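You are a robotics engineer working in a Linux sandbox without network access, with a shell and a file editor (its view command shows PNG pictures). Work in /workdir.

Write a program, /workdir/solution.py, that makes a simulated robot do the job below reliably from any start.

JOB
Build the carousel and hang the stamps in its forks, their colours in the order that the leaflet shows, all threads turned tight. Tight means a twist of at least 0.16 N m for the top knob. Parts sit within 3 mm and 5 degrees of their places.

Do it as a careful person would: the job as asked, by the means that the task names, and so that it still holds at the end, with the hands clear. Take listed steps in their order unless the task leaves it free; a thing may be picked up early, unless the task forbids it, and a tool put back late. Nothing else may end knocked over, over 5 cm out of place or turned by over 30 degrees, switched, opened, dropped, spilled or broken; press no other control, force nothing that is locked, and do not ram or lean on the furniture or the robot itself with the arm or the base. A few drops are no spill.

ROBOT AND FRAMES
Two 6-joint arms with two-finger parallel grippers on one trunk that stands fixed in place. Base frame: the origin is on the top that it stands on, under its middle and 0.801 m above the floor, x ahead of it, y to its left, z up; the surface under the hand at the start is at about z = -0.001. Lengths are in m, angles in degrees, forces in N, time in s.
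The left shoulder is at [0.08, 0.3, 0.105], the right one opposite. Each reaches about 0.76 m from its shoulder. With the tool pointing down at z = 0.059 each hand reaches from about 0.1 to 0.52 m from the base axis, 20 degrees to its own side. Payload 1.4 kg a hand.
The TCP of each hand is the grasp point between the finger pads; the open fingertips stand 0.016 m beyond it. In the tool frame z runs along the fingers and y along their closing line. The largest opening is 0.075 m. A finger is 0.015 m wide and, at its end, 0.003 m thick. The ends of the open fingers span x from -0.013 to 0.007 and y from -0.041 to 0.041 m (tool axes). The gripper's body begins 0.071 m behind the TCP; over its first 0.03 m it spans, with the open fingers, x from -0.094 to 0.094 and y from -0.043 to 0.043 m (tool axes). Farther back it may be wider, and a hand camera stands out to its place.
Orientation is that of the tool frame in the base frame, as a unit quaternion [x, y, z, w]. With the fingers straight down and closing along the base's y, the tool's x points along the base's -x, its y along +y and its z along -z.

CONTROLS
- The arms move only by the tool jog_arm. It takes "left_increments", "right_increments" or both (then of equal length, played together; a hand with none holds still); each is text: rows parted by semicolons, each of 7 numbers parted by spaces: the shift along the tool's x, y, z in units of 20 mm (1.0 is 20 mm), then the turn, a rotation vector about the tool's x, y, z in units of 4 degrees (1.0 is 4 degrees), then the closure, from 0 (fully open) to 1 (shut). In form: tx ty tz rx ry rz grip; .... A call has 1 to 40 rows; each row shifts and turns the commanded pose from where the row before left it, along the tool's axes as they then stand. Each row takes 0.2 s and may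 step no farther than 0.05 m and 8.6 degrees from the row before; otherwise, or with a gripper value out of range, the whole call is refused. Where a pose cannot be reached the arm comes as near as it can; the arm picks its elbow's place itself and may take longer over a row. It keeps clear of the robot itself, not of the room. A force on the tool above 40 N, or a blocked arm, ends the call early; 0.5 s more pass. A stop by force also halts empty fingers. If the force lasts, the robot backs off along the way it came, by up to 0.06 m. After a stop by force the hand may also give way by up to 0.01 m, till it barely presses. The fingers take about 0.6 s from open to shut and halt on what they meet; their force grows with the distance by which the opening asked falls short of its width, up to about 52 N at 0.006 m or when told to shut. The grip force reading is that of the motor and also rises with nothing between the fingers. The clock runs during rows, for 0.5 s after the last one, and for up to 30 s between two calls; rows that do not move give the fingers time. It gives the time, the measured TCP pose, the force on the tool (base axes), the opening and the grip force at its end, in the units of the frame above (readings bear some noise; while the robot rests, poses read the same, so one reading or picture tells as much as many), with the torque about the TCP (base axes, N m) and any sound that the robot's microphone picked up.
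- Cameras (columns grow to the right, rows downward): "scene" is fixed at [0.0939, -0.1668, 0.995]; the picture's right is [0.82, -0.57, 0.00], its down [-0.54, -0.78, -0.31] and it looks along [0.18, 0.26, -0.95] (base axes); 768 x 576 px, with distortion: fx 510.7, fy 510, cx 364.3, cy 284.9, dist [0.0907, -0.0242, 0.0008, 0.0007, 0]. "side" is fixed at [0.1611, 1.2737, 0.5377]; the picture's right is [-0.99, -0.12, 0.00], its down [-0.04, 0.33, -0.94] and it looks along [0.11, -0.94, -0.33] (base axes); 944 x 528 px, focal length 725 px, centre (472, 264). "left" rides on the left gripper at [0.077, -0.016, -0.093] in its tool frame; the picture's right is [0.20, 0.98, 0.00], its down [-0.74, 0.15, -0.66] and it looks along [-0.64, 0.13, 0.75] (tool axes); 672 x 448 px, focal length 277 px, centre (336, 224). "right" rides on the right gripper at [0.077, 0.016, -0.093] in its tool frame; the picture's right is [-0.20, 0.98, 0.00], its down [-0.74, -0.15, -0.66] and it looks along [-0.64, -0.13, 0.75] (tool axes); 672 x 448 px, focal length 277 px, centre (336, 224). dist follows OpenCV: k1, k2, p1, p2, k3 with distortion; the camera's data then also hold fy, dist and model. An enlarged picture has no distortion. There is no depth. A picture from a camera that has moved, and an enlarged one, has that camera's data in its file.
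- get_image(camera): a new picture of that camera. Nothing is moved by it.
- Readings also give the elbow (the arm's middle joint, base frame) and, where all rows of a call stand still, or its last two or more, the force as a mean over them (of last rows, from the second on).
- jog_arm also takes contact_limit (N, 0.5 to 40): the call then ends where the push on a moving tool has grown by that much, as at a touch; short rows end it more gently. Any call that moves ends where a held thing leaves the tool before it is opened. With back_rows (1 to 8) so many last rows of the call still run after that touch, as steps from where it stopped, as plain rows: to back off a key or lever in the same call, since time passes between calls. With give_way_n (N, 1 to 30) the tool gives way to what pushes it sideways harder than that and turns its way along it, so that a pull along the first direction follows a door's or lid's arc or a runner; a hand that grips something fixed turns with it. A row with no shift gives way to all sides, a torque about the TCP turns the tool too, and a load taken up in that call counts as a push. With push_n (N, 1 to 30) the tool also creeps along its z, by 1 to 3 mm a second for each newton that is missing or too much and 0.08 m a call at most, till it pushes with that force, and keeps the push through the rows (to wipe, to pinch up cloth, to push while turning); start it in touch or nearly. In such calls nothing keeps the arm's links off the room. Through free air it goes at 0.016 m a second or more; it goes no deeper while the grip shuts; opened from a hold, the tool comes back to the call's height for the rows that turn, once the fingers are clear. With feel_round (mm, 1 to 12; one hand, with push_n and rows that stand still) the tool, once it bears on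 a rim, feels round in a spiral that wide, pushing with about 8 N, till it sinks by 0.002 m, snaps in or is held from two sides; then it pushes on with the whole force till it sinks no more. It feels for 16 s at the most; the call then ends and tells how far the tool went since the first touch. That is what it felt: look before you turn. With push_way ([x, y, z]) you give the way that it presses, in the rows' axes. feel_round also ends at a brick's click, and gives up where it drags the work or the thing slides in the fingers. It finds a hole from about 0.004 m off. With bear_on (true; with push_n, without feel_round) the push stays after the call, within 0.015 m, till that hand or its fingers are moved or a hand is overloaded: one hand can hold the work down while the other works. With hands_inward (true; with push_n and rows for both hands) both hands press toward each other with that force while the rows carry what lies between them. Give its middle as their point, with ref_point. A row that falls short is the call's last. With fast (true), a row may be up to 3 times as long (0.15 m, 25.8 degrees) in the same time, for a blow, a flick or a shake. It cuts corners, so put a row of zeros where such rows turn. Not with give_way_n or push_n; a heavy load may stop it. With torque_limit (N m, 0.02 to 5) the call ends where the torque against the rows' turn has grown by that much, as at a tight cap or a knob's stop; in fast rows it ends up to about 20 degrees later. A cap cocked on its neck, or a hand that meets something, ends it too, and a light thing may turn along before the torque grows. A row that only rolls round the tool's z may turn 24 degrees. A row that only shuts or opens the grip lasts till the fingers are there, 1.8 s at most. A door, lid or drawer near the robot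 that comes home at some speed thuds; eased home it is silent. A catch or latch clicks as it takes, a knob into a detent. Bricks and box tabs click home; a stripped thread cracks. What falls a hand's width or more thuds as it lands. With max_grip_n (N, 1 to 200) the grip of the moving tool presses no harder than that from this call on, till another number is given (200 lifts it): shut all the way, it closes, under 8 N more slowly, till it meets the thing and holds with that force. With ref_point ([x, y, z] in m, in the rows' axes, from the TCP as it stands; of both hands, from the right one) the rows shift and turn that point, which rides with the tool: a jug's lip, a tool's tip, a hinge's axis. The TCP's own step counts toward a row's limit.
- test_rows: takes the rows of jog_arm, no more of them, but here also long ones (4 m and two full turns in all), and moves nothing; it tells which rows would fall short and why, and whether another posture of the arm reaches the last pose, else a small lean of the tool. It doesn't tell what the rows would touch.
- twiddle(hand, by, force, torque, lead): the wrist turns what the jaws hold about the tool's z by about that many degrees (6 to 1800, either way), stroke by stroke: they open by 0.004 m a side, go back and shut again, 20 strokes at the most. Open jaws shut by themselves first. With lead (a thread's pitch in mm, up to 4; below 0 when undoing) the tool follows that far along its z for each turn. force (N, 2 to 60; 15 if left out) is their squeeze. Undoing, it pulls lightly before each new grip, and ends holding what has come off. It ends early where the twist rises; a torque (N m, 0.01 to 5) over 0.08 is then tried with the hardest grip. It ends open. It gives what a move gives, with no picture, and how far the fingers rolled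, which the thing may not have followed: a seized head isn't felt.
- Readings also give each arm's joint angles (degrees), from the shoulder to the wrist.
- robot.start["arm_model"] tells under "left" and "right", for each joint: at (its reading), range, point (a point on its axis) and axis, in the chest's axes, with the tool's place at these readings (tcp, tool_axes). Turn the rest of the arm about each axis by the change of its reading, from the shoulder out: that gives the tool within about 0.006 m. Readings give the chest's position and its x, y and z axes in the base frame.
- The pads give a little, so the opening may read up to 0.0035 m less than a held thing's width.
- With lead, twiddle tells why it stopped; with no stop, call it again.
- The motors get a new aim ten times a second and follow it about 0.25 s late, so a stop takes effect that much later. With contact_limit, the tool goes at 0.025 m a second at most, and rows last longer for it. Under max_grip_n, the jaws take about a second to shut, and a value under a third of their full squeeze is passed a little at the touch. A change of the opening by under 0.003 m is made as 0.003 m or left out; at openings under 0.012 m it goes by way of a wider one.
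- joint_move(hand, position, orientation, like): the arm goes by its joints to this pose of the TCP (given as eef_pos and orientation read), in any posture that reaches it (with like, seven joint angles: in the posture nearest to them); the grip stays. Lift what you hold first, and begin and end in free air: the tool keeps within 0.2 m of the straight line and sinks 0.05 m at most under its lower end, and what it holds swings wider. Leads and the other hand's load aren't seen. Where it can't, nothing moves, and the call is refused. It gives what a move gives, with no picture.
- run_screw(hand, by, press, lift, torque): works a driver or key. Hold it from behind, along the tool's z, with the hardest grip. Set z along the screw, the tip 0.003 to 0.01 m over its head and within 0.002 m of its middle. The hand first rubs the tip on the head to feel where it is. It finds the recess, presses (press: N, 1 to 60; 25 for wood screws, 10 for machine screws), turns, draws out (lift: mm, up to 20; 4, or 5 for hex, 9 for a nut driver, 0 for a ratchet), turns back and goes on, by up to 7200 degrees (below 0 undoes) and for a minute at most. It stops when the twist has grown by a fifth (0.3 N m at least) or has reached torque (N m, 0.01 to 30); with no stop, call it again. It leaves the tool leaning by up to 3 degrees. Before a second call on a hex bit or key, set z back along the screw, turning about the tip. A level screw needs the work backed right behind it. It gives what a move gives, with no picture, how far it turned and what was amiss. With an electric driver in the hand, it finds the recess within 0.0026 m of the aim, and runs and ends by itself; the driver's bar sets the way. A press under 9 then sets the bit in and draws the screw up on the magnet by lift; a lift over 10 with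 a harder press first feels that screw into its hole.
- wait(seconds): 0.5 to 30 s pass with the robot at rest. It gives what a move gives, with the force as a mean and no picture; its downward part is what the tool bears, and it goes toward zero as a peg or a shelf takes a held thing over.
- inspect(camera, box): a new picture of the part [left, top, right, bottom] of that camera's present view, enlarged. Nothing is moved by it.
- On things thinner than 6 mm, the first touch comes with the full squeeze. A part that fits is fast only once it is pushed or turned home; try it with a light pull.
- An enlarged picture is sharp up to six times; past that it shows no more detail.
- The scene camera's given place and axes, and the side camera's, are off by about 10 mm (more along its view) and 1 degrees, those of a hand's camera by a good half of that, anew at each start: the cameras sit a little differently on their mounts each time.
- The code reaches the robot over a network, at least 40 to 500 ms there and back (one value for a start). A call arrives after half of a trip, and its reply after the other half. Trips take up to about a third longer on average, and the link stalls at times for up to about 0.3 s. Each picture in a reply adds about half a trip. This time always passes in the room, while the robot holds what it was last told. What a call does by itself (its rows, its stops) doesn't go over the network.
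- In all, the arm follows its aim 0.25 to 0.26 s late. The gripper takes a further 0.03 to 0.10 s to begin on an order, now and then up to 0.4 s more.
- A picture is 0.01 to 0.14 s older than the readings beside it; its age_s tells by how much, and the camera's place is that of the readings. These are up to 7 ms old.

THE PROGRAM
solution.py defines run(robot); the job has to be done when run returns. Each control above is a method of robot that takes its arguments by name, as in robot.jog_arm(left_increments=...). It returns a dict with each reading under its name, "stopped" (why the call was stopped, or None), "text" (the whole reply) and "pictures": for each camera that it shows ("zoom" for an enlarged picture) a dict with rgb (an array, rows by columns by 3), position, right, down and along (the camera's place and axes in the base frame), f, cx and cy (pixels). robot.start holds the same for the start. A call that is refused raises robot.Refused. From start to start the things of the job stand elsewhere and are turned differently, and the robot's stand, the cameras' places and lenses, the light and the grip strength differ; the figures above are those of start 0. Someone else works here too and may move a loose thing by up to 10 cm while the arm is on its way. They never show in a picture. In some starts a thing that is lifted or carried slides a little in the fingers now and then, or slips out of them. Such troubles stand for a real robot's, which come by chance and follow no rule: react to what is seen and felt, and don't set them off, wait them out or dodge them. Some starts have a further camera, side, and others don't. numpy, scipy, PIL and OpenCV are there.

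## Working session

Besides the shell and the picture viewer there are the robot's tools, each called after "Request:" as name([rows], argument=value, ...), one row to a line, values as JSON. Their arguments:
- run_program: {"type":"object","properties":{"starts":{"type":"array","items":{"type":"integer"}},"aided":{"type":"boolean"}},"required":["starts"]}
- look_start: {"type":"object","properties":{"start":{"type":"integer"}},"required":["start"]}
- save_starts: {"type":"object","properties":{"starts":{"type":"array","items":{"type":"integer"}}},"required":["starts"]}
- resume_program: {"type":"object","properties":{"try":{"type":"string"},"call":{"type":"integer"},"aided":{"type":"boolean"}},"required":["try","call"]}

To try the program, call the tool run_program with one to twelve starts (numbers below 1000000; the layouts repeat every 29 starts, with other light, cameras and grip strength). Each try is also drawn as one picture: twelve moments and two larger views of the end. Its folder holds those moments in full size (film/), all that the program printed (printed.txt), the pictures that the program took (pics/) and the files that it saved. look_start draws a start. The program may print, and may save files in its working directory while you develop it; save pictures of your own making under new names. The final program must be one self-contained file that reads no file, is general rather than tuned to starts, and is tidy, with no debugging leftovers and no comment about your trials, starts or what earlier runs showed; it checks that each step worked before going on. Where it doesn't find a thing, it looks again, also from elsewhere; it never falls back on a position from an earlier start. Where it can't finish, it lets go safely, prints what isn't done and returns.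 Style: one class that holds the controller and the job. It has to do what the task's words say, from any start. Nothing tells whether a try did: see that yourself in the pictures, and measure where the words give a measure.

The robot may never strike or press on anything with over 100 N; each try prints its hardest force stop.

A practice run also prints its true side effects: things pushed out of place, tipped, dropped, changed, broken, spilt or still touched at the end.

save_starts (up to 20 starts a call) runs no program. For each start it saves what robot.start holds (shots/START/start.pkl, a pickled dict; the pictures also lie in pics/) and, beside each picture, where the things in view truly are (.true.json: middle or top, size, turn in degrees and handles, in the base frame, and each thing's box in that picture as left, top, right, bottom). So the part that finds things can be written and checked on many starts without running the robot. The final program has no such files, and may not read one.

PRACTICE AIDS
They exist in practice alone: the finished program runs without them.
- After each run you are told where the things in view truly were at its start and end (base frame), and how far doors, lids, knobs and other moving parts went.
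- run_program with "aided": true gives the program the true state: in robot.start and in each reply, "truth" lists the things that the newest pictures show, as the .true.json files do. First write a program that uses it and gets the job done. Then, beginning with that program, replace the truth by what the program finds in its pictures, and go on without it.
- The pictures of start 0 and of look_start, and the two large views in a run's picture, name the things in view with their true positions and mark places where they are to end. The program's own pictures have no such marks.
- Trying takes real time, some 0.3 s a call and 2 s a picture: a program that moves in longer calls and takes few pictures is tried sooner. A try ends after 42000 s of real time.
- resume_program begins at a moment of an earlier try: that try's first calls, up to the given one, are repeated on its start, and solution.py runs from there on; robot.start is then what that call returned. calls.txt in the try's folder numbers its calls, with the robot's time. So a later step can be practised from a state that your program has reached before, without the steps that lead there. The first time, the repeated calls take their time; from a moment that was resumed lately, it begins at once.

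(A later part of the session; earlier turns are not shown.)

```bash
cd /workdir && cat src/10_shapes.py src/20_vision.py
```

```text
# --------------------------------------------------------------------- shapes

def lathe(*profile, sides=32):
    """The corners of a round solid, from pairs of radius and height."""
    ring = np.array([heading(angle) for angle in np.arange(sides) * 360 / sides])
    return np.vstack([radius * ring + height * UP for radius, height in profile])


def prism(corners, low, high):
    return np.array([(x, y, z) for x, y in corners for z in (low, high)], float)


def block(xs, ys, zs):
    return np.array(list(product(xs, ys, zs)), float)


def wheel_solids(name):
    yield lathe((12, 0), (12, 18)), True
    yield lathe((4.3, 17), (4.3, 18.15)), False
    r = FORK_RADIUS[name] / MM
    fork = [block((9, r - 11), (-5, 5), (0.3, 2.6)), block((r - 12, r - 5.7), (-11, 11), (0.3, 2.6))]
    tine = prism([(r - 7, 5.5), (r + 12, 5.5), (r + 16, 9.5), (r + 16, 11), (r - 7, 11)], 0.3, 2.6)
    lip = block((r + 12, r + 16), (8, 11), (2, 4.6))
    fork += [part * (1, side, 1) for part in (tine, lip) for side in (1, -1)]
    for index, corners in product(range(FORKS[name]), fork):
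        yield apply(turn(UP, index * 360 / FORKS[name]), corners), True


def solids_of(kind):
    """The convex solids of a kind of body, and whether each has its colour.

    The kinds 1 and -1 are the two fingers.
    """
    if kind in FORKS:
        return list(wheel_solids(kind))
    if kind == "foot":
        return [(lathe((60, 0), (60, 6), (20, 15), sides=64), True),
                (lathe((20, 14.5), (12, 22)), True),
                (lathe((4, 20), (4, 205.2), (2.2, 207)), False)]
    if kind == "tube":
        return [(lathe((9, 0), (9, 68)), True), (lathe((4.3, -0.15), (4.3, 68.15)), False)]
    if kind == "knob":
        return [(lathe((9, 0), (9, 15)), True),
                (lathe((9.3, 14.3), (14.8, 17), (14.8, 28), (9, 33)), True)]
    if kind in (1, -1):
        return finger_solids(kind, 0)
    if kind == "open jaws":
        return finger_solids(1, 37.5) + finger_solids(-1, 37.5)
    if kind == "palm":
        return [(block((-92, 5), (-43, 43), (-92, -61)), False),
                (lathe((29, -200), (29, -90), sides=12) - 44 * X, False)]
    half = {"large stamp": 19.9, "small stamp": 13.9}[kind]
    return [(block((1 - half, half - 1), (-9, 9), (0, 4)), False),
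            (block((-half, half), (-9.9, 9.9), (3, 17)), False),
            (lathe((6.5, 17.15), (4.5, 21.7), sides=20), True),
            (lathe((4.5, 20), (4.5, 49), sides=20), True),
            (lathe((11.2, 48.4), (11.9, 52.7), (11.9, 62), (8.5, 66.8), (4.5, 68), sides=24), True)]


def finger_solids(side, gap):
    """One finger in the tool's frame, its pad so far from the middle."""
    tip = [(-4, 0, 13.7), (6.9, 0, 13.7), (-4, 2.2, 13.7), (6.9, 2.2, 13.7)]
    knuckle = [(-32.6, 0.7, -14.3), (6.7, 0.7, -14.3), (-32.6, 7, -14.3), (6.7, 7.5, -14.3)]
    middle = [(-46, 1, -26), (6.6, 1, -26), (-46, 11, -26), (6.6, 12, -26)]
    root = [(-93, 1.5, -42), (-93, 12, -42), (-93, 1.5, -62), (-93, 24, -62),
            (6.4, 1.8, -62), (6.4, 24, -54), (6.4, 24, -62)]
    return [((corners + gap * Y) * (1, side, 1), False)
            for corners in (tip + knuckle, knuckle + middle, middle + root)]


def hull_edges(hull):
    """Short pieces of a solid's edges: middle, run and the normals of the two faces."""
    pieces = []
    for face, corner in product(range(len(hull.simplices)), range(3)):
        other = hull.neighbors[face, corner]
        normals = hull.equations[[face, other], :3]
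        if other > face and normals[0] @ normals[1] < 0.99999:
            start, end = hull.points[np.delete(hull.simplices[face], corner)]
            count = int(np.ceil(norm(end - start) / (1.5 * MM)))
            run = (end - start) / count
            pieces += [(start + run * (k + 0.5), run, *normals) for k in range(count)]
    return np.array(pieces)


def hull_skin(hull):
    """Points spread over a solid's faces, with their normals."""
    faces = hull.points[hull.simplices]
    areas = norm(np.cross(faces[:, 1] - faces[:, 0], faces[:, 2] - faces[:, 0]), axis=1) / 2
    chosen = spread_over(areas, int(areas.sum() / (2 * MM) ** 2) + 1)
    mix = np.random.default_rng(0).dirichlet((1, 1, 1), len(chosen))
    return np.stack([(faces[chosen] * mix[:, :, None]).sum(1), hull.equations[chosen, :3]], 1)


def spread_over(weights, count):
    """So many indices, each as often as its weight asks."""
    total = np.cumsum(weights)
    return np.searchsorted(total, (np.arange(count) + 0.5) * total[-1] / count)


def thinned(points, spacing):
    return points[np.unique(np.round(points / spacing), axis=0, return_index=True)[1]]


@lru_cache(maxsize=None)
def shape_of(kind):
    """The solids, edges, painted skin and point cloud of a kind of body."""
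    drawn = solids_of(kind)
    hulls = [ConvexHull(corners * MM) for corners, _ in drawn]
    solids = [Record(planes=np.unique(hull.equations.round(6), axis=0), middle=hull.points.mean(0),
                     size=norm(hull.points - hull.points.mean(0), axis=1).max()) for hull in hulls]

    def exposed(samples, own):
        for solid in solids:
            if solid is not own:
                depth = (samples[:, 0] @ solid.planes[:, :3].T + solid.planes[:, 3]).max(1)
                samples = samples[depth > 0.1 * MM]
        return samples

    edges = np.vstack([exposed(hull_edges(hull), own) for hull, own in zip(hulls, solids)])
    skins = [exposed(hull_skin(hull), own) for hull, own in zip(hulls, solids)]
    skin = np.vstack(skins)
    painted = np.repeat([coloured for _, coloured in drawn], [len(part) for part in skins])
    cloud = thinned(np.vstack([edges[:, 0], skin[:, 0]]), 3 * MM)
    middle = (cloud.min(0) + cloud.max(0)) / 2
    return Record(solids=solids, edges=edges, skin=skin[painted], cloud=cloud, middle=middle,
                  size=norm(cloud - middle, axis=1).max(),
                  sharp=(edges[:, 2] * edges[:, 3]).sum(1) < 0.5)


def gripper_bodies(tool, opening):
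    """The palm and the fingers, as pairs of kind and pose."""
    return [("palm", tool)] + [(side, tool @ shift(side * opening / 2 * Y)) for side in (1, -1)]


def hidden(points, eye, kind, pose, margin):
    """Which of the points a body, grown by the margin, hides from the eye."""
    points, eye = apply(inv(pose), points), apply(inv(pose), eye)
    rays, covered = unit(points - eye), np.zeros(len(points), bool)
    for solid in shape_of(kind).solids:
        way = solid.middle - eye
        near = ~covered & (way @ way - (rays @ way) ** 2 < (solid.size + abs(margin)) ** 2)
        if near.any():
            here = points[near] @ solid.planes[:, :3].T + solid.planes[:, 3] - margin
            there = solid.planes[:, :3] @ eye + solid.planes[:, 3] - margin
            crossing = here / (here - there + 1e-15)
            covered[near] = (np.where(here > there, crossing, 0).max(1)
                             < np.where(here < there, crossing, 1).min(1))
    return covered


# ------------------------------------------------------------------- pictures

def picture_pose(picture):
    pose = shift(picture["position"])
    axes = np.column_stack([picture["right"], picture["down"], picture["along"]])
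    pose[:3, :3] = Rotation.from_matrix(axes).as_matrix()
    return pose


def view_of(picture, pose):
    """A picture together with the camera's pose that is believed to be true."""
    return Record(rgb=picture["rgb"], f=picture["f"], pose=pose, eye=pose[:3, 3],
                  centre=np.array([picture["cx"], picture["cy"]]),
                  size=np.array(picture["rgb"].shape[1::-1]))


def project(view, points):
    local = (points - view.eye) @ view.pose[:3, :3]
    return view.centre + view.f * local[..., :2] / np.maximum(local[..., 2:], 1e-4)


def rays_of(view, pixels):
    flat = (np.asarray(pixels) - view.centre) / view.f
    return unit(np.concatenate([flat, np.ones_like(flat[..., :1])], -1)) @ view.pose[:3, :3].T


def on_level(view, pixels, height):
    """Where the pixels' rays meet a level plane."""
    rays = rays_of(view, pixels)
    return view.eye + rays * (height - view.eye[2]) / np.minimum(rays[..., 2:], -1e-3)


def in_frame(view, pixels, border=3):
    return ((pixels > border) & (pixels < view.size - border)).all(-1)


def sample(image, pixels):
    """The image's values at a grid of pixel places."""
    return cv2.remap(image, (pixels - 0.5).astype(np.float32), None, cv2.INTER_LINEAR)


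def edge_contrast(tensor, angle):
    """The contrast of edges whose normal lies within some 20 degrees of the angle (radians)."""
    along = tensor[0] * np.float32(np.cos(2 * angle)) + tensor[1] * np.float32(np.sin(2 * angle))
    return np.sqrt(np.maximum(along - 0.7 * tensor[2], 0) / 0.3)


def edge_weight(contrast):
    return contrast ** 2 / (contrast ** 2 + FAINT_EDGE ** 2)


def find_edges(view, distance):
    """Add to the view its colour gradients, and coarse maps of the edges of each direction."""
    logs = cv2.GaussianBlur(np.log(view.rgb.astype(np.float32) + 25), (0, 0), 0.9)
    gx, gy = (cv2.Scharr(logs, -1, *order, scale=1 / 32) for order in ((1, 0), (0, 1)))
    tensor = [term @ np.ones(3, np.float32)
              for term in (gx * gx - gy * gy, 2 * gx * gy, gx * gx + gy * gy)]
    cell = int(np.clip(round(0.6 * MM * view.f / distance), 2, 6))
    kernel = np.ones((2 * cell - 1,) * 2, np.uint8)
    maps = [cv2.dilate(edge_contrast(tensor, angle), kernel)[::cell, ::cell]
            for angle in np.arange(DIRECTIONS) * np.pi / DIRECTIONS]
    view.coarse = np.array([np.pad(cv2.GaussianBlur(edge_weight(part), (0, 0), 1), 1)
                            for part in maps])
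    view.tensor, view.cell = np.dstack(tensor), cell
    return view


def outline(view, kind, pose, screens=(), count=240, above=-1):
    """Evenly spaced points of a body's visible edges, with their pixels and normals there."""
    shape, eye = shape_of(kind), apply(inv(pose), view.eye)
    sight = eye - shape.edges[:, 0]
    facing = np.einsum("nij,nj->ni", shape.edges[:, 2:], sight) > 0
    drawn = (facing[:, 0] != facing[:, 1]) | (facing[:, 0] & shape.sharp)
    edges = shape.edges[drawn & (shape.edges[:, 0, 2] > above)]
    points = apply(pose, edges[:, 0])
    pixels = project(view, points)
    runs = project(view, apply(pose, edges[:, 0] + edges[:, 1])) - pixels
    seen = np.flatnonzero(in_frame(view, pixels))
    if len(seen):
        seen = seen[spread_over(norm(runs[seen], axis=1), count)]
    for body, margin in [((kind, pose), -0.12 * MM)] + [(body, 0.8 * MM) for body in screens]:
        seen = seen[~hidden(points[seen], view.eye, *body, margin)]
    return points[seen], pixels[seen], unit(runs[seen, ::-1] * (1, -1))


def best_shift(view, pixels, normals, reach):
    """The shift, of reach pixels at most, that lays an outline best on the edges, and its score."""
    steps = np.arange(-int(reach / view.cell), int(reach / view.cell) + 1)
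    way = np.round(np.arctan2(normals[:, 1], normals[:, 0]) * DIRECTIONS / np.pi).astype(int)
    cells = np.round((pixels - 0.5) / view.cell).astype(int) + 1
    rows = np.clip(cells[:, 1, None] + steps, 0, view.coarse.shape[1] - 1)
    columns = np.clip(cells[:, 0, None] + steps, 0, view.coarse.shape[2] - 1)
    scores = view.coarse[way[:, None, None] % DIRECTIONS, rows[:, :, None], columns[:, None]].mean(0)
    scores *= 1 - 0.1 * (steps[:, None] ** 2 + steps ** 2) / (steps[-1] + 1) ** 2
    row, column = np.unravel_index(scores.argmax(), scores.shape)
    return view.cell * steps[[column, row]], scores.max()


def nearest_edges(view, pixels, normals, tolerance):
    """How far along each normal the likeliest edge lies, and how clear it is."""
    steps = np.arange(-int(2.5 * tolerance) - 2, int(2.5 * tolerance) + 3)
    tensor = sample(view.tensor, pixels[:, None] + normals[:, None] * steps[:, None])
    contrast = edge_contrast(np.moveaxis(tensor, 2, 0), np.arctan2(normals[:, 1:], normals[:, :1]))
    before, here, after = contrast[:, :-2], contrast[:, 1:-1], contrast[:, 2:]
    peaks = here * ((here > before) & (here >= after))
    merit = edge_weight(peaks) * peaks ** 0.3 * np.exp(-0.5 * (steps[1:-1] / tolerance) ** 2)
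    best = np.arange(len(pixels)), merit.argmax(1)
    fraction = (after - before)[best] / (2 * (2 * here - before - after)[best] + 1e-9)
    return steps[1:-1][best[1]] + np.clip(fraction, -0.5, 0.5), edge_weight(peaks[best])


def rough_match(view, kind, pose, screens, reach, above=-1):
    """The pose shifted across the line of sight onto the picture's edges, after its score."""
    points, pixels, normals = outline(view, kind, pose, screens, 130, above)
    if len(points) < 12:
        return 0, pose
    metres = (points.mean(0) - view.eye) @ view.pose[:3, 2] / view.f
    moved, score = best_shift(view, pixels, normals, reach / metres)
    return score, shift(view.pose[:3, :2] @ moved * metres) @ pose


def fine_match(view, kind, pose, screens, doubt, pivot, above=-1):
    """Fit a body's pose to the edges.

    The pose may change by about the six values of doubt, turning about the body's point pivot.
    The result holds the pose, the share of the outline that was found, and the weight (inverse
    covariance) of what the picture tells about the pose at the pivot.
    """
    first = frame = pose @ shift(pivot)
    prior = np.diag(1 / np.square(doubt))
    for width in (1.5, 1.2, 0.8, 0.6, 0.4, 0.3, 0.3):
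        points, pixels, normals = outline(view, kind, pose, screens, 300, above)
        if len(points) < 25:
            return Record(pose=pose, score=0, weight=np.zeros((6, 6)))
        local = (points - view.eye) @ view.pose[:3, :3]
        scale = view.f / local[:, 2].mean()
        tolerance = max(width * MM * scale, 3 * width)
        gaps, clear = nearest_edges(view, pixels, normals, tolerance)
        pull = np.c_[normals, -(normals * local[:, :2]).sum(1) / local[:, 2]]
        pull = (pull * view.f / local[:, 2:]) @ view.pose[:3, :3].T
        slopes = np.c_[pull, np.radians(np.cross(points - frame[:3, 3], pull))]
        trust = clear / (1 + (gaps / tolerance) ** 2) ** 2
        weight = slopes.T @ (slopes * trust[:, None]) * 60 / len(points) / tolerance ** 2
        wish = slopes.T @ (trust * gaps) * 60 / len(points) / tolerance ** 2
        frame = nudge(frame, np.linalg.solve(weight + prior, wish + prior @ offset(frame, first)))
        pose = frame @ shift(-pivot)
    score = np.mean(clear * np.exp(-0.5 * (gaps / tolerance) ** 2))
    return Record(pose=pose, score=score, weight=weight)
```

```bash
cd /workdir && cat src/22_search.py src/25_calib.py
```

```text
# ------------------------------------------------------------- finding things

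def tones_of(rgb):
    return np.log(np.asarray(rgb, np.float32) + 12)


def balanced_tones(view):
    """The view's colours, with the light's strength and cast judged from the wooden top."""
    pixels = view.rgb[::8, ::8].reshape(-1, 3)
    red, green, blue = tones_of(pixels).T
    wooden = (np.abs(red - green - 0.17) < 0.11) & (np.abs(green - blue - 0.3) < 0.13)
    gain = WOOD / np.median(pixels[wooden], 0) if wooden.sum() > 100 else 1
    return tones_of(cv2.GaussianBlur(view.rgb, (0, 0), 0.8) * gain)


def studied(view):
    view.tones = balanced_tones(view)
    return find_edges(view, view.distance)


def colour_distance(tones, paint):
    """How unlike a paint the tones are: a squared distance in units of the usual spread."""
    wanted = tones_of(PAINTS[paint])
    grey, chroma = unit(np.ones(3)), wanted - wanted.mean()
    axes = np.array([grey / 0.7, unit(chroma) / (0.08 + 0.2 * norm(chroma)),
                     np.cross(grey, unit(chroma)) / (0.06 + 0.08 * norm(chroma))], np.float32)
    return np.square((tones - wanted) @ axes.T) @ np.ones(3, np.float32)


def spots(view, paint, radius, count):
    """The clearest round patches of a paint, as strength and pixel."""
    step = max(1, int(radius * view.f / view.distance / 3))
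    size = radius * view.f / view.distance / step
    like = np.exp(-0.5 * colour_distance(view.tones[::step, ::step], paint))
    blob = cv2.GaussianBlur(like, (0, 0), 0.55 * size) - cv2.GaussianBlur(like, (0, 0), 1.3 * size)
    kernel = np.ones((2 * int(size) + 1,) * 2, np.uint8)
    rows, columns = np.nonzero((blob >= cv2.dilate(blob, kernel)) & (blob > 0.04))
    pixels = np.c_[columns, rows] * step + 0.5
    places = on_level(view, pixels, 0.03)
    near = norm(places - view.aim, axis=1) < 1.2 * view.radius
    order = np.argsort(-blob[rows, columns][near])[:count]
    return list(zip(blob[rows, columns][near][order], pixels[near][order]))


@lru_cache(maxsize=None)
def resting_poses(kind, fallen):
    """The poses in which a thing can stand, or lie, on a level top."""
    poses = []
    for axis, angle in KINDS[kind].falls if fallen else [(X, 0)]:
        pose = turn(axis, angle)
        cloud = apply(pose, shape_of(kind).cloud)
        period = 360 if angle % 180 else KINDS[kind].period or 1
        step = min(12, np.degrees(10 * MM / np.ptp(cloud[:, :2], axis=0).max()))
        poses += [shift(-cloud[:, 2].min() * UP) @ turn(UP, yaw) @ pose
                  for yaw in np.arange(0, period, step)]
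    return poses


def has_its_paint(view, thing, pose, screens=()):
    """Whether the picture shows the thing's colour where the pose puts it."""
    if thing.paint == "steel" and lean(pose) < 45:
        return True
    skin = shape_of(thing.kind).skin[::3]
    points = apply(pose, skin[:, 0])
    points = points[(skin[:, 1] @ pose[:3, :3].T * unit(view.eye - points)).sum(1) > 0.4]
    for body, margin in [((thing.kind, pose), -0.12 * MM)] + [(body, MM) for body in screens]:
        points = points[~hidden(points, view.eye, *body, margin)]
    pixels = project(view, points)
    pixels = pixels[in_frame(view, pixels)]
    if len(pixels) < 5:
        return False
    tone = np.median(sample(view.tones, pixels[None])[0], 0)
    rivals = STAMP_PAINTS if "stamp" in thing.kind else [thing.paint]
    least = min(colour_distance(tone, paint) for paint in rivals)
    return colour_distance(tone, thing.paint) <= min(least, 12)


def search(views, thing, fallen, allowed):
    """The matches for a loose thing in the views, at places that the test allows."""
    kind, shape, leads, found = KINDS[thing.kind], shape_of(thing.kind), [], []
    marks = [(thing.paint, kind.radius)] + [("bore", 0.004)] * (thing.kind == "tube" and not fallen)
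    for paint, radius in marks:
        seen = [(strength, view, pixel) for view in views
                for strength, pixel in spots(view, paint, radius, 15)
                if allowed(on_level(view, pixel, 0.015 if fallen else kind.spot))]
        count = (6 if fallen or kind.period else 50) * (3 if paint in GREYS else 1)
        leads += sorted(seen, key=lambda lead: -lead[0])[:count]
    for _, view, pixel in leads:
        guesses = []
        for rest in resting_poses(thing.kind, fallen):
            spot = apply(rest, kind.spot * UP)
            guess = shift(on_level(view, pixel, spot[2] + BOARD / 2) - spot) @ rest
            if in_frame(view, project(view, apply(guess, shape.cloud[::9]))).mean() > 0.97:
                guesses.append(rough_match(view, thing.kind, guess, (), 0.008 + kind.radius / 2))
        for score, guess in sorted(guesses, key=lambda pair: -pair[0])[:2]:
            if score > 0.45:
                match = fine_match(view, thing.kind, guess, (), RESTING, shape.middle)
                match.view = view
                if allowed(apply(match.pose, kind.spot * UP)) and has_its_paint(view, thing, match.pose):
                    found.append(match)
    return found


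# -------------------------------------------------------------------- leaflet

def sheet_frame(points):
    """The leaning sheet among the points: x to its right, y up it, z towards the reader."""
    points = points[(np.abs(points - (0.6, 0, 0.28)) < (0.35, 0.7, 0.17)).all(1)]
    rng, members = np.random.default_rng(0), points[:0]
    for _ in range(400 if len(points) > 30 else 0):
        a, b, c = rng.choice(points, 3, replace=False)
        normal = unit(np.cross(b - a, c - a))
        near = points[np.abs((points - a) @ normal) < 4 * MM]
        if 0.25 < abs(normal[2]) < 0.75 and len(near) > len(members):
            members = near
    if len(members) < 30:
        return None
    frame = shift(np.percentile(members, (3, 97), axis=0).mean(0))
    normal = np.linalg.svd(members - members.mean(0), full_matrices=False)[2][2]
    normal *= np.sign(normal[2])
    right = unit(np.cross(UP, normal))
    frame[:3, :3] = np.c_[right, np.cross(normal, right), normal]
    return shift(normal * (normal @ (members.mean(0) - frame[:3, 3]))) @ frame


def flattened(view, frame, half, step):
    """The tones of a square of the sheet, row 0 lowest, with the paper's colour evened out."""
    ticks = np.arange(-half, half, step)
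    grid = np.dstack([*np.meshgrid(ticks, ticks), np.zeros((len(ticks),) * 2)])
    pixels = project(view, apply(frame, grid))
    rgb, shown = sample(view.rgb, pixels).astype(float), in_frame(view, pixels)
    rgb[~shown] = paper = np.percentile(rgb[shown], 75, axis=0) if shown.any() else PAPER
    return tones_of(rgb * PAPER / paper)


def dark_drawings(view, frame):
    """The frames of the sheet's darkest drawings; the view from above is among them."""
    tones = flattened(view, frame, 0.24, 2 * MM)
    dark = np.exp(-0.25 * colour_distance(tones, "bottle green"))
    blob = cv2.GaussianBlur(dark, (0, 0), 7) - cv2.GaussianBlur(dark, (0, 0), 16)
    rows, columns = np.nonzero((blob >= cv2.dilate(blob, np.ones((25, 25)))) & (blob > 0.02))
    order = np.argsort(-blob[rows, columns])[:5]
    return [frame @ shift((2 * MM * columns[k] - 0.24, 2 * MM * rows[k] - 0.24, 0)) for k in order]


def read_plan(view, frame):
    """Each wheel's colours, anticlockwise, if the drawing there is the view from above."""
    tones = flattened(view, frame, 0.065, 0.5 * MM)
    distances = np.array([colour_distance(tones, paint) for paint in STAMP_PAINTS])
    bright = [paint not in ("black", "white") for paint in STAMP_PAINTS]
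    heads = np.max([cv2.GaussianBlur(np.exp(-0.3 * one), (0, 0), 5) for one in distances[bright]], 0)
    middle, reach, best = len(heads) // 2, 26, (0, None)
    for scale in np.arange(0.3, 0.56, 0.01) / (0.5 * MM):
        rings, sums = [], []
        for name, count in FORKS.items():
            angles = np.radians(np.arange(0, 360, 2).reshape(count, -1).T)
            ring = np.round(scale * FORK_RADIUS[name] * np.dstack([np.sin(angles), np.cos(angles)]))
            rings.append(ring.astype(int) + middle - reach)
            sums.append(np.array([sum(heads[r:r + 2 * reach, c:c + 2 * reach] for r, c in places)
                                  for places in rings[-1]]))
        total = sum(part.max(0) for part in sums)
        at = np.unravel_index(total.argmax(), total.shape)
        if total[at] > best[0]:
            best = total[at], np.vstack([ring[part[:, at[0], at[1]].argmax()] + at
                                         for ring, part in zip(rings, sums)])
    if best[1] is None:
        return None
    costs = np.array([np.median(distances[:, r - 4:r + 5, c - 4:c + 5], (1, 2)) for r, c in best[1]])
    places, paints = linear_sum_assignment(costs)
    if costs[places, paints].max() > 9:
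        return None
    names = iter(np.array(list(STAMP_PAINTS))[paints].tolist())
    return {name: [next(names) for _ in range(count)] for name, count in FORKS.items()}


# ------------------------------------------------------------------ obstacles

def planes_of(corners, pose):
    return np.unique(ConvexHull(apply(pose, corners * MM)).equations.round(6), axis=0)


def robot_fixtures():
    """The arms' base plates and the camera's mast."""
    mast = np.vstack([lathe((30, 0), sides=8), lathe((30, 700), sides=8) - 300 * X])
    return ([planes_of(block((-38, 38), (-102, 102), (-105, -84)), shift(arm_base(hand)))
             for hand in SIDE]
            + [planes_of(part, np.eye(4)) for part in (mast, lathe((55, 0), (50, 70), sides=12))])


def desk_fixtures(drawing):
    """The leaflet on its riser, the machines beside it and the shelf, from the drawing's frame."""
    edge = apply(drawing, (0.125 - drawing[2, 3]) / drawing[2, 1] * Y)
    pose = shift(edge * (1, 1, 0)) @ turn(UP, bearing(-drawing[:3, 2]))
    sheet = np.array([(x, y, z) for x, z in ((0, 125), (175, 430), (250, 125)) for y in (-120, 310)])
    parts = [sheet, block((-20, 250), (-125, 315), (0, 130)), block((5, 400), (-900, -125), (0, 110)),
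             block((-10, 400), (315, 900), (0, 45)), block((160, 400), (-900, 900), (0, 500)),
             block((-30, 400), (-900, 900), (500, 800))]
    return [planes_of(part, pose) for part in parts]


def distance_to(fixtures, points):
    return np.min([(points @ planes[:, :3].T + planes[:, 3]).max(-1) for planes in fixtures], 0)


def row_of_balls(start, end, radius, count):
    return np.c_[np.linspace(start, end, count), np.full(count, radius)]


@lru_cache(maxsize=64)
def gripper_balls(hand, opening):
    """Balls, as rows of centre and radius, that cover the gripper and its camera."""
    rows = [row_of_balls((0.087, -0.018 * SIDE[hand], -0.104), 0 * X, 0.019, 1),
            row_of_balls((0, 0, -0.125), (0.075, -0.016 * SIDE[hand], -0.108), 0.009, 6),
            row_of_balls((-0.044, 0, -0.105), (-0.044, 0, -0.185), 0.032, 4)]
    for y in (-0.034, -0.012, 0.012, 0.034):
        rows.append(row_of_balls((-0.08, y, -0.077), (-0.006, y, -0.077), 0.018, 5))
    for side in (1, -1):
        cloud = shape_of(side).cloud + side * opening / 2 * Y
        near = cloud[:, 2] > -0.02
        points = np.vstack([thinned(cloud[near], 6 * MM), thinned(cloud[~near], 15 * MM),
                            cloud[ConvexHull(cloud).vertices]])
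        rows.append(np.c_[points, np.zeros(len(points))])
    return np.vstack(rows)


def moved_balls(pose, balls):
    return np.c_[apply(pose, balls[:, :3]), balls[:, 3]]


def link_balls(frames):
    """Balls that cover an arm: those of its base and upper arm, and those of the rest."""
    places = frames[:, :3, 3]
    near = [row_of_balls(places[0] - 0.07 * UP, places[1], 0.05, 3),
            row_of_balls(places[1], places[2], 0.042, 8)]
    bend = apply(frames[2], -0.06 * X)
    far = [row_of_balls(bend, places[3], 0.04, 8), row_of_balls(places[3], places[4], 0.038, 3),
           moved_balls(frames[4], row_of_balls(-0.04 * X, -0.072 * X, 0.036, 2))]
    return np.vstack(near), np.vstack(far)


# ---------------------------------------------------------------- calibration

def features(view):
    """The rays, in the camera's frame, and the descriptors of a view's keypoints."""
    sift = cv2.SIFT_create(1200, contrastThreshold=0.012, enable_precise_upscale=True)
    keys, described = sift.detectAndCompute(cv2.cvtColor(view.rgb, cv2.COLOR_RGB2GRAY), None)
    if len(keys) < 2:
        return np.tile(UP, (2, 1)), np.zeros((2, 128), np.float32)
    rays = rays_of(view, np.array([key.pt for key in keys]) + 0.5) @ view.pose[:3, :3]
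    return rays, np.sqrt(described / described.sum(1, keepdims=True))


def tie_points(views):
    """Keypoints that two views share, as rows of both views' numbers and both rays."""
    found, rows = [features(view) for view in views], []
    for i, j in combinations(range(len(views)), 2):
        if norm(views[i].eye - views[j].eye) < 0.03:
            continue
        likeness = found[i][1] @ found[j][1].T
        best = np.arange(len(likeness)), likeness.argmax(1)
        first, likeness[best] = likeness[best], -1
        pairs = np.c_[found[i][0], found[j][0][best[1]]]
        on_gripper = norm(pairs[:, :3] - pairs[:, 3:], axis=1) < 0.015
        pairs = pairs[(1 - first < 0.6 * (1 - likeness.max(1))) & ~on_gripper]
        if len(pairs) < 12:
            continue
        _, agree = cv2.findEssentialMat(pairs[:, :2] / pairs[:, 2:3], pairs[:, 3:5] / pairs[:, 5:],
                                        np.eye(3), cv2.USAC_FAST, 0.99, 0.003, 300)
        if agree is not None and agree.sum() >= 12:
            kept = np.random.default_rng(0).permutation(pairs[agree.ravel() > 0])[:60]
            rows += [(i, j, *pair) for pair in kept]
    return np.array(rows).reshape(-1, 8)


def stand_of(hand, errors):
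    """The move that takes an arm's base from where it is told to be to where it is."""
    return nudge(shift(arm_base(hand)), errors) @ shift(-arm_base(hand))


def camera_model(view, errors):
    """A camera's true pose for the given errors, and how it changes with them.

    A fixed camera has the six errors of its mount. A hand's camera has six more each
    for the arm's joints, for the arm's base and for the joints' play in this view.
    """
    if view.camera not in SIDE:
        return nudge(view.told, errors), np.eye(6)
    mount, joints, base, play = errors.reshape(4, 6)
    frames, axes = arm_frames(view.camera, view.joints + joints + play)
    pose = frames[-1] @ nudge(view.mount, mount)
    by_mount = np.kron(np.eye(2), frames[-1, :3, :3])
    by_joint = np.c_[np.radians(np.cross(axes, pose[:3, 3] - frames[:6, :3, 3])), axes].T
    by_base = leverage(pose[:3, 3] - arm_base(view.camera))
    return stand_of(view.camera, base) @ pose, np.c_[by_mount, by_joint, by_base, by_joint]


def adjust(views, tips):
    """Find the errors of the mounts and joints that make the views agree.

    tips holds, for each hand, where its camera sees the point between the fingertips.
    The views are set right. The result is each camera's errors and the points that were seen.
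    """
    ties = tie_points(views)
    i, j = ties[:, :2].astype(int).T
    block_of = {"scene": np.arange(6), "left": np.arange(6, 24), "right": np.arange(24, 42)}
    doubt = np.r_[SCENE_DOUBT, HAND_DOUBT, HAND_DOUBT, np.tile(JOINT_PLAY, len(views))]
    focal = np.array([min(view.f, 800) for view in views])
    errors = np.zeros(len(doubt))
    for tolerance in (30, 20, 10, 5, 2.5, 1.5, 1, 0.7, 0.5, 0.4, 0.4, 0.4):
        poses, slopes = np.zeros((len(views), 4, 4)), np.zeros((len(views), 6, len(errors)))
        for k, view in enumerate(views):
            own = np.r_[block_of[view.camera], 42 + 6 * k + np.arange(6 * (view.camera in SIDE))]
            poses[k], slopes[k][:, own] = camera_model(view, errors[own])
            view.pose, view.eye = poses[k], poses[k, :3, 3]
        a = np.einsum("nij,nj->ni", poses[i, :3, :3], ties[:, 2:5])
        b = np.einsum("nij,nj->ni", poses[j, :3, :3], ties[:, 5:])
        base = poses[j, :3, 3] - poses[i, :3, 3]
        across_a, across_b, across = np.cross(b, base), np.cross(base, a), np.cross(a, b)
        scale = tolerance * np.hypot(norm(across_a, axis=1) / focal[i],
                                     norm(across_b, axis=1) / focal[j])
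        misses = (across * base).sum(1) / scale
        sideways = across - unit(base) * (across * unit(base)).sum(1, keepdims=True)
        by_pose = np.zeros((len(ties), len(views), 6))
        by_pose[np.arange(len(ties)), i] = np.c_[-sideways, np.radians(np.cross(a, across_a))]
        by_pose[np.arange(len(ties)), j] = np.c_[sideways, np.radians(np.cross(b, across_b))]
        trust = 1 / (1 + misses ** 2)
        rows = [by_pose.reshape(len(ties), 6 * len(views)) @ slopes.reshape(-1, len(errors))
                * (trust / scale)[:, None], np.diag(1 / doubt)]
        wants = [-misses * trust, -errors / doubt]
        for hand, (mount, seen) in tips.items():
            mount = nudge(mount, errors[block_of[hand][:6]])
            row = np.zeros((3, len(errors)))
            row[:, block_of[hand][:6]] = leverage(mount[:3, :3] @ seen)[:3]
            rows.append(row / (0.3 * MM))
            wants.append((FINGERTIPS - apply(mount, seen)) / (0.3 * MM))
        rows, wants = np.vstack(rows), np.concatenate(wants)
        errors = errors + np.linalg.solve(rows.T @ rows, rows.T @ wants)
    depth = -(across_a * across).sum(1) / (across ** 2).sum(1)
    sure = (np.abs(misses) < 1.5) & (norm(across, axis=1) > 0.3) & (depth > 0)
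    points = (poses[i, :3, 3] + a * depth[:, None])[sure]
    return {camera: errors[own] for camera, own in block_of.items()}, points


def levelling(foot, views):
    """The move that stands the foot, as all the views show it, upright at z = 0."""
    middle = shape_of("foot").middle
    for view in views:
        find_edges(view, norm(view.eye - foot[:3, 3]))
    for reach, doubt in ((0.04, [0.015] * 3 + [2, 2, 0.1]), (0.005, [0.004] * 3 + [1, 1, 0.1])):
        matches = [fine_match(view, "foot", rough_match(view, "foot", foot, (), reach)[1], (), doubt,
                              middle) for view in views]
        frame, step = foot @ shift(middle), np.zeros(6)
        steps = [(offset(frame, match.pose @ shift(middle)), blurred(match.weight, VIEW_DOUBT))
                 for match in matches if match.score > 0.4]
        for spread in (1e4, 100, 30, 10):
            trusted = [(seen, weight / (1 + (seen - step) @ weight @ (seen - step) / spread))
                       for seen, weight in steps]
            step = np.linalg.solve(sum(weight for _, weight in trusted) + np.diag(np.square(doubt) ** -1),
                                   sum((weight @ seen for seen, weight in trusted), np.zeros(6)))
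        foot = nudge(frame, step) @ shift(-middle)
    return shift(-foot[2, 3] * UP) @ upright(foot) @ inv(foot)


def blurred(weight, doubt):
    """The weight of a measurement to which a further error of that size is added."""
    return weight @ inv(np.eye(6) + np.diag(np.square(doubt)) @ weight)
```

```bash
cd /workdir && cat src/30_motion.py src/40_sense.py
```

```text
class CarouselBuilder:
    """The controller and the job. A step that goes wrong raises RuntimeError and is tried anew."""

    def __init__(self, robot):
        self.robot, self.reply = robot, robot.start
        self.arms = {}
        for hand in SIDE:
            mount = inv(self.told_pose(hand)) @ picture_pose(robot.start["pictures"][hand])
            self.arms[hand] = Record(aim=self.joints(hand), lag=np.zeros(6), opening=FULL_OPENING,
                                     offsets=np.zeros(6), stand=np.eye(4), load=None,
                                     told_mount=mount, mount=mount)
        self.scene_error = np.eye(4)
        self.fixtures, self.headroom, self.margin = robot_fixtures(), 0.11, 0.06
        self.things = []
        self.foot = self.new_thing("foot", "bottle green")

    def new_thing(self, kind, paint):
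        name = f"{paint} stamp" if "stamp" in kind else kind
        thing = Record(number=len(self.things), name=name, kind=kind, paint=paint, pose=None,
                       hand=None, grasp=None, fitted=False, false_leads=[])
        self.things.append(thing)
        return thing

    # ------------------------------------------------------------- the arms' state

    def told_pose(self, hand):
        pose = shift(self.reply[hand + "_eef_pos"])
        pose[:3, :3] = Rotation.from_quat(self.reply[hand + "_orientation"]).as_matrix()
        return pose

    def joints(self, hand):
        return arm_joints(hand, self.told_pose(hand))

    def frames(self, hand, joints):
        return self.arms[hand].stand @ arm_frames(hand, joints + self.arms[hand].offsets)[0]

    def tool(self, hand):
        return self.frames(hand, self.joints(hand))[-1]

    def joints_for(self, hand, tool):
        return arm_joints(hand, inv(self.arms[hand].stand) @ tool) - self.arms[hand].offsets

    def width(self, hand):
        return self.reply[hand + "_width"]

    def pose_of(self, thing):
        return self.tool(thing.hand) @ thing.grasp if thing.hand else thing.pose

    # ------------------------------------------------------------------ clearance

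    def obstacles(self, hand, without=(), other_arm=True):
        """What a hand has to keep clear of: the things' points and the other arm's balls."""
        clouds = [apply(self.pose_of(thing), shape_of(thing.kind).cloud) for thing in self.things
                  if thing.pose is not None and thing.hand != hand and thing not in without]
        frames = self.frames(OTHER[hand], self.joints(OTHER[hand]))
        near, far = link_balls(frames)
        gripper = moved_balls(frames[-1], gripper_balls(OTHER[hand], self.arms[OTHER[hand]].opening))
        balls = np.vstack([near, far, gripper[gripper[:, 3] > 0], gripper[gripper[:, 3] == 0][::12]])
        return Record(tree=cKDTree(np.vstack(clouds + [-UP])), balls=balls if other_arm else near[:3])

    def clearance(self, hand, joints, obstacles, opening=None, load=None):
        """The least gap between an arm in a posture, with its load, and anything else."""
        frames = self.frames(hand, joints)
        balls = gripper_balls(hand, self.arms[hand].opening if opening is None else opening)
        if load:
            points = apply(load.grasp, shape_of(load.kind).cloud[::7])
            balls = np.vstack([balls, np.c_[points, np.zeros(len(points))]])
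        near, far = link_balls(frames)
        balls = np.vstack([far, moved_balls(frames[-1], balls)])
        centres, radii = balls[:, :3], balls[:, 3]
        own = (cdist(centres, near[:, :3]) - near[:, 3]).min(1)
        own[:len(far)] = 1
        floor = np.where(radii > 0, self.headroom, self.headroom - PEGS)
        gaps = [obstacles.tree.query(centres, eps=0.1, distance_upper_bound=0.05 + self.margin)[0],
                (cdist(centres, obstacles.balls[:, :3]) - obstacles.balls[:, 3]).min(1) - 0.015,
                distance_to(self.fixtures, centres), own + self.margin - 0.02,
                centres[:, 2] - floor + self.margin - 0.01]
        return (np.min(gaps, 0) - radii).min()

    def route(self, hand, goal):
        """Postures that lead clear of everything to the goal, or None."""
        arm, obstacles = self.arms[hand], self.obstacles(hand)
        nodes = [self.joints(hand), goal]
        ends = [(end, self.clearance(hand, end, obstacles, load=arm.load)) for end in nodes]
        for end in nodes[:2]:
            tool = self.frames(hand, end)[-1]
            back = -heading(bearing(-tool[:3, 0]))
            for away, up in ((0, 0.04), (0, 0.1), (0.05, 0.05), (0.1, 0.03), (0.1, 0.12), (0, 0.18)):
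                nodes.append(self.joints_for(hand, shift(away * back + up * UP) @ tool))
        for outward, shape in product(-np.linspace(nodes[0][0], goal[0], 3), WAYPOINTS):
            nodes.append(posture(hand, outward, *shape))
        nodes = nodes[:2] + [np.clip(node, *(JOINT_RANGE + (4, -4)).T) for node in nodes[2:]]

        @lru_cache(maxsize=None)
        def free(i, j):
            share, length = 0, travel(nodes[i], nodes[j]) + 1e-6
            while share < 1:
                joints = nodes[i] + share * (nodes[j] - nodes[i])
                needed = min([self.margin] + [gap - 1.5 * MM + 0.2 * travel(end, joints)
                                              for end, gap in ends])
                spare = self.clearance(hand, joints, obstacles, load=arm.load) - needed
                if spare < 0:
                    return False
                share += np.clip(0.7 * spare, 0.008, 0.03) / length
            return True

        lengths = np.array([[travel(a, b) + 0.03 for b in nodes] for a in nodes])
        while True:
            way, before = [1], dijkstra(lengths, indices=0, return_predecessors=True)[1]
            if before[1] < 0:
                return None
            while way[0]:
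                way.insert(0, before[way[0]])
            blocked = next((leg for leg in zip(way, way[1:]) if not free(*leg)), None)
            if not blocked:
                return [nodes[k] for k in way[1:]]
            lengths[blocked] = lengths[blocked[::-1]] = np.inf

    # --------------------------------------------------------------------- motion

    def play(self, hand, postures, stride=0.035, **options):
        """Move through the postures, by about stride a row. Tell whether the move was completed."""
        arm, rows = self.arms[hand], []
        pose = arm_frames(hand, arm.aim)[0][-1]
        for goal in postures:
            count = max(travel(arm.aim, goal + arm.lag) / stride, 1)
            while True:
                aims = np.linspace(arm.aim, goal + arm.lag, round(count) + 1)[1:]
                poses = [pose] + [arm_frames(hand, aim)[0][-1] for aim in aims]
                steps = np.array([offset(np.eye(4), inv(a) @ b) for a, b in zip(poses, poses[1:])])
                if norm(steps[:, :3], axis=1).max() < 0.048 and norm(steps[:, 3:], axis=1).max() < 8.3:
                    break
                count = 1.15 * count + 1
            rows += [[*step[:3] / 0.02, *step[3:] / 4, 1 - arm.opening / FULL_OPENING] for step in steps]
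            arm.aim, pose = aims[-1], poses[-1]
        for first in range(0, len(rows), 40):
            text = "; ".join(" ".join(f"{value:.5f}" for value in row) for row in rows[first:first + 40])
            self.reply = self.robot.jog_arm(**{hand + "_increments": text}, **options)
            if self.reply["stopped"]:
                arm.aim = self.joints(hand) + arm.lag
                return False
        return True

    def go(self, hand, goal):
        """Travel through free air to a posture."""
        if travel(self.joints(hand), goal) < 0.004:
            return
        postures = self.route(hand, goal)
        if postures is None:
            raise RuntimeError(f"the {hand} arm has no free way")
        if not self.play(hand, postures):
            raise RuntimeError(f"the {hand} arm was stopped: {self.reply['stopped']}")

    def park(self, outward=125):
        """Swing both arms out of the scene camera's way."""
        for hand in SIDE:
            self.go(hand, posture(hand, outward, 0.33, 0.22, 28))

    def rest(self, hand):
        """Draw an arm back over its base, out of the other one's way."""
        outward = np.clip(-self.joints(hand)[0], 0, 125)
        self.go(hand, posture(hand, outward, *WAYPOINTS[0]))

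    def glide(self, hand, goal, stride=0.008, **options):
        """Move the tool straight to a pose. Tell whether the move was completed."""
        arm = self.arms[hand]
        start = self.frames(hand, arm.aim - arm.lag)[-1]
        step = offset(start, goal)
        count = int(max(norm(step[:3]) / stride, norm(step[3:]) / 5)) + 1
        postures = [self.joints_for(hand, nudge(start, step * (k + 1) / count)) for k in range(count)]
        if min(map(joint_margin, postures)) < -1:
            raise RuntimeError(f"the {hand} arm cannot reach")
        return self.play(hand, postures, **options)

    def steer(self, hand, goal, stride=0.008, **options):
        """Glide to a pose, and make up for what the soft joints fall short of it."""
        arm = self.arms[hand]
        for _ in range(4):
            if not self.glide(hand, goal, stride, **options):
                return False
            miss = offset(self.tool(hand), goal)
            if norm(miss[:3]) < 0.6 * MM and norm(miss[3:]) < 0.5:
                break
            change = np.clip(self.joints_for(hand, goal) - self.joints(hand), -1, 1)
            arm.lag = arm.lag + change
        return True

    def set_opening(self, hand, opening, **options):
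        arm = self.arms[hand]
        arm.opening = opening
        self.play(hand, [arm.aim - arm.lag], **options)

    # -------------------------------------------------------------------- looking

    def camera_pose(self, camera, told=None):
        """Where a camera truly is, now or when it is told to be at a pose."""
        if camera not in SIDE:
            return self.scene_error @ picture_pose(self.robot.start["pictures"][camera])
        arm = self.arms[camera]
        joints = self.joints(camera) if told is None else arm_joints(camera, told @ inv(arm.told_mount))
        return self.frames(camera, joints)[-1] @ arm.mount

    def snap(self, camera, point, radius):
        """A new picture, enlarged to show a ball of that radius round the point."""
        whole = view_of(self.robot.start["pictures"][camera], self.camera_pose(camera))
        distance = max((point - whole.eye) @ whole.pose[:3, 2], 0.05)
        share = whole.f * radius * norm(point - whole.eye) / distance ** 2 / whole.size[1]
        half = whole.size * np.clip(share, 1 / 12, 1 / 2)
        middle = np.clip(project(whole, point), half, whole.size - half)
        box = [round(edge) for edge in np.r_[middle - half, middle + half]]
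        picture = self.robot.inspect(camera=camera, box=box)["pictures"]["zoom"]
        view = view_of(picture, self.camera_pose(camera, picture_pose(picture)))
        view.camera, view.told = camera, picture_pose(picture)
        view.aim, view.radius, view.distance = point, radius, distance
        return view

    def look(self, camera, point, radius):
        return studied(self.snap(camera, point, radius))

    def tiles(self):
        """The scene camera's views of the whole work top."""
        whole = view_of(self.robot.start["pictures"]["scene"], self.camera_pose("scene"))
        points = np.array(list(product((0.11, 0.38), np.linspace(-0.46, 0.58, 5), [0.03])))
        return [self.look("scene", point, 0.22) for point in points
                if in_frame(whole, project(whole, point), -60)]

    def allows(self, thing, place):
        """Whether a loose thing can be at a place, going by what else is known to be there."""
        taken = [(apply(other.pose, KINDS[other.kind].spot * UP), 0.017) for other in self.things
                 if other is not thing and other.pose is not None and not other.hand]
        taken += [(lead, 0.01) for lead in thing.false_leads]
        return (distance_to(self.fixtures, place) > 0
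                and all(norm((place - spot)[:2]) > room for spot, room in taken))

    def find(self, thing, views):
        """Look for a loose thing in the views, and confirm the best leads in closer ones."""
        allowed, best = partial(self.allows, thing), None
        for fallen in (False, True):
            checked = []
            for lead in sorted(search(views, thing, fallen, allowed), key=lambda match: -match.score):
                shape = shape_of(thing.kind)
                place = apply(lead.pose, shape.middle)
                if lead.score < 0.35 or len(checked) == 3:
                    break
                if any(norm(place - other) < 0.02 for other in checked):
                    continue
                checked.append(place)
                close = [self.look(lead.view.camera, place, shape.size + 0.045)]
                matches = search(close, thing, False, allowed)
                for match in matches:
                    match.score += 0.05
                matches += search(close, thing, True, allowed)
                best = max(matches + [best] * bool(best), key=lambda match: match.score, default=None)
                if best and best.score > KINDS[thing.kind].sure:
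                    thing.pose = best.pose
                    return True
        return False

    # ---------------------------------------------------------------- calibration

    def see_fingertips(self, hand):
        """Where the hand's camera has the point between the open fingertips, and how surely."""
        tool = self.tool(hand)
        view = self.look(hand, apply(tool, FINGERTIPS), 0.042)
        guesses = [rough_match(view, "open jaws", shift(depth * view.pose[:3, 2]) @ tool, (), 0.018,
                               -0.014)[1] for depth in np.linspace(-0.015, 0.015, 7)]
        match = max((fine_match(view, "open jaws", guess, (), [0.005] * 3 + [0.5] * 3, FINGERTIPS, -0.014)
                     for guess in guesses), key=lambda match: match.score)
        return match.score, apply(inv(view.pose) @ match.pose, FINGERTIPS)

    def viewpoints(self, hand, count):
        """Postures, as unlike each other as can be, from which a hand's camera sees the work."""
        rng, obstacles, choices = np.random.default_rng(0), self.obstacles(hand), []
        for _ in range(900):
            way, reach, height, tilt, roll, aside = rng.uniform((-75, 0.17, 0.14, -5, -55, -0.25),
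                                                                (65, 0.45, 0.3, 55, 55, 0.25))
            place = arm_base(hand) * (1, 1, 0) + reach * heading(way * SIDE[hand]) + height * UP
            facing = bearing(self.foot.pose[:3, 3] + (0.15, aside, 0) - place)
            joints = self.joints_for(hand, tool_pose(place, facing, tilt, roll))
            if (place[0] < self.foot.pose[0, 3] + 0.01 and joint_margin(joints) > 6
                    and self.frames(hand, joints)[:, 2, 3].max() < 0.48
                    and self.clearance(hand, joints, obstacles) > self.margin):
                choices.append(joints)
        chosen = choices[:1]
        while len(chosen) < min(count, len(choices)):
            chosen.append(choices[cdist(choices, chosen).min(1).argmax()])
        tour = [self.joints(hand)]
        while chosen:
            tour.append(chosen.pop(np.argmin([travel(tour[-1], joints) for joints in chosen])))
        return tour[1:]

    def calibrate(self):
        """Find the errors of the arms and cameras, and make the work top the level z = 0."""
        for outward in PARKING:
            self.park(outward)
            views = self.tiles()
            if self.find(self.foot, views):
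                break
        else:
            raise RuntimeError("the foot is nowhere to be seen")
        views += [self.snap("scene", self.foot.pose[:3, 3] + (0.2, aside, 0.24), 0.14)
                  for aside in (-0.12, 0.1)]
        tips = {}
        for hand, arm in self.arms.items():
            seen = []
            for number, joints in enumerate(self.viewpoints(hand, 14)):
                postures = self.route(hand, joints)
                if postures and self.play(hand, postures):
                    view = self.snap(hand, apply(self.camera_pose(hand), 0.3 * UP), 1)
                    view.mount = arm.told_mount
                    view.joints = arm_joints(hand, view.told @ inv(view.mount))
                    views.append(view)
                if number % 3 == 0:
                    seen.append(self.see_fingertips(hand))
            clearest = sorted(seen, key=lambda pair: -pair[0])[:3]
            tips[hand] = arm.told_mount, np.median([point for _, point in clearest], 0)
            self.park()
        errors, points = adjust(views, tips)
        self.scene_error = views[0].pose @ inv(views[0].told)
        foot = self.scene_error @ self.foot.pose
        level = levelling(foot, [view for view in views if in_frame(view, project(view, foot[:3, 3]))])
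        self.scene_error = level @ self.scene_error
        for hand, arm in self.arms.items():
            mount, arm.offsets, base = errors[hand].reshape(3, 6)
            arm.mount, arm.stand = nudge(arm.told_mount, mount), level @ stand_of(hand, base)
        self.foot.pose = level @ foot
        return apply(level, points)

    def read_leaflet(self, points):
        """The colours for each wheel, from the leaflet's view from above."""
        sheet = sheet_frame(points)
        if sheet is None:
            raise RuntimeError("the leaflet is nowhere to be seen")
        for camera in ("scene", "right", "left"):
            if camera in SIDE:
                outward = SIDE[camera] * bearing(sheet[:3, 3] - arm_base(camera))
                self.go(camera, posture(camera, outward, 0.2, 0.3, 65))
            for drawing in dark_drawings(self.snap(camera, sheet[:3, 3], 0.22), sheet):
                plan = read_plan(self.snap(camera, drawing[:3, 3], 0.075), drawing)
                if plan:
                    self.fixtures += desk_fixtures(drawing)
                    return plan
        raise RuntimeError("the leaflet cannot be read")
```

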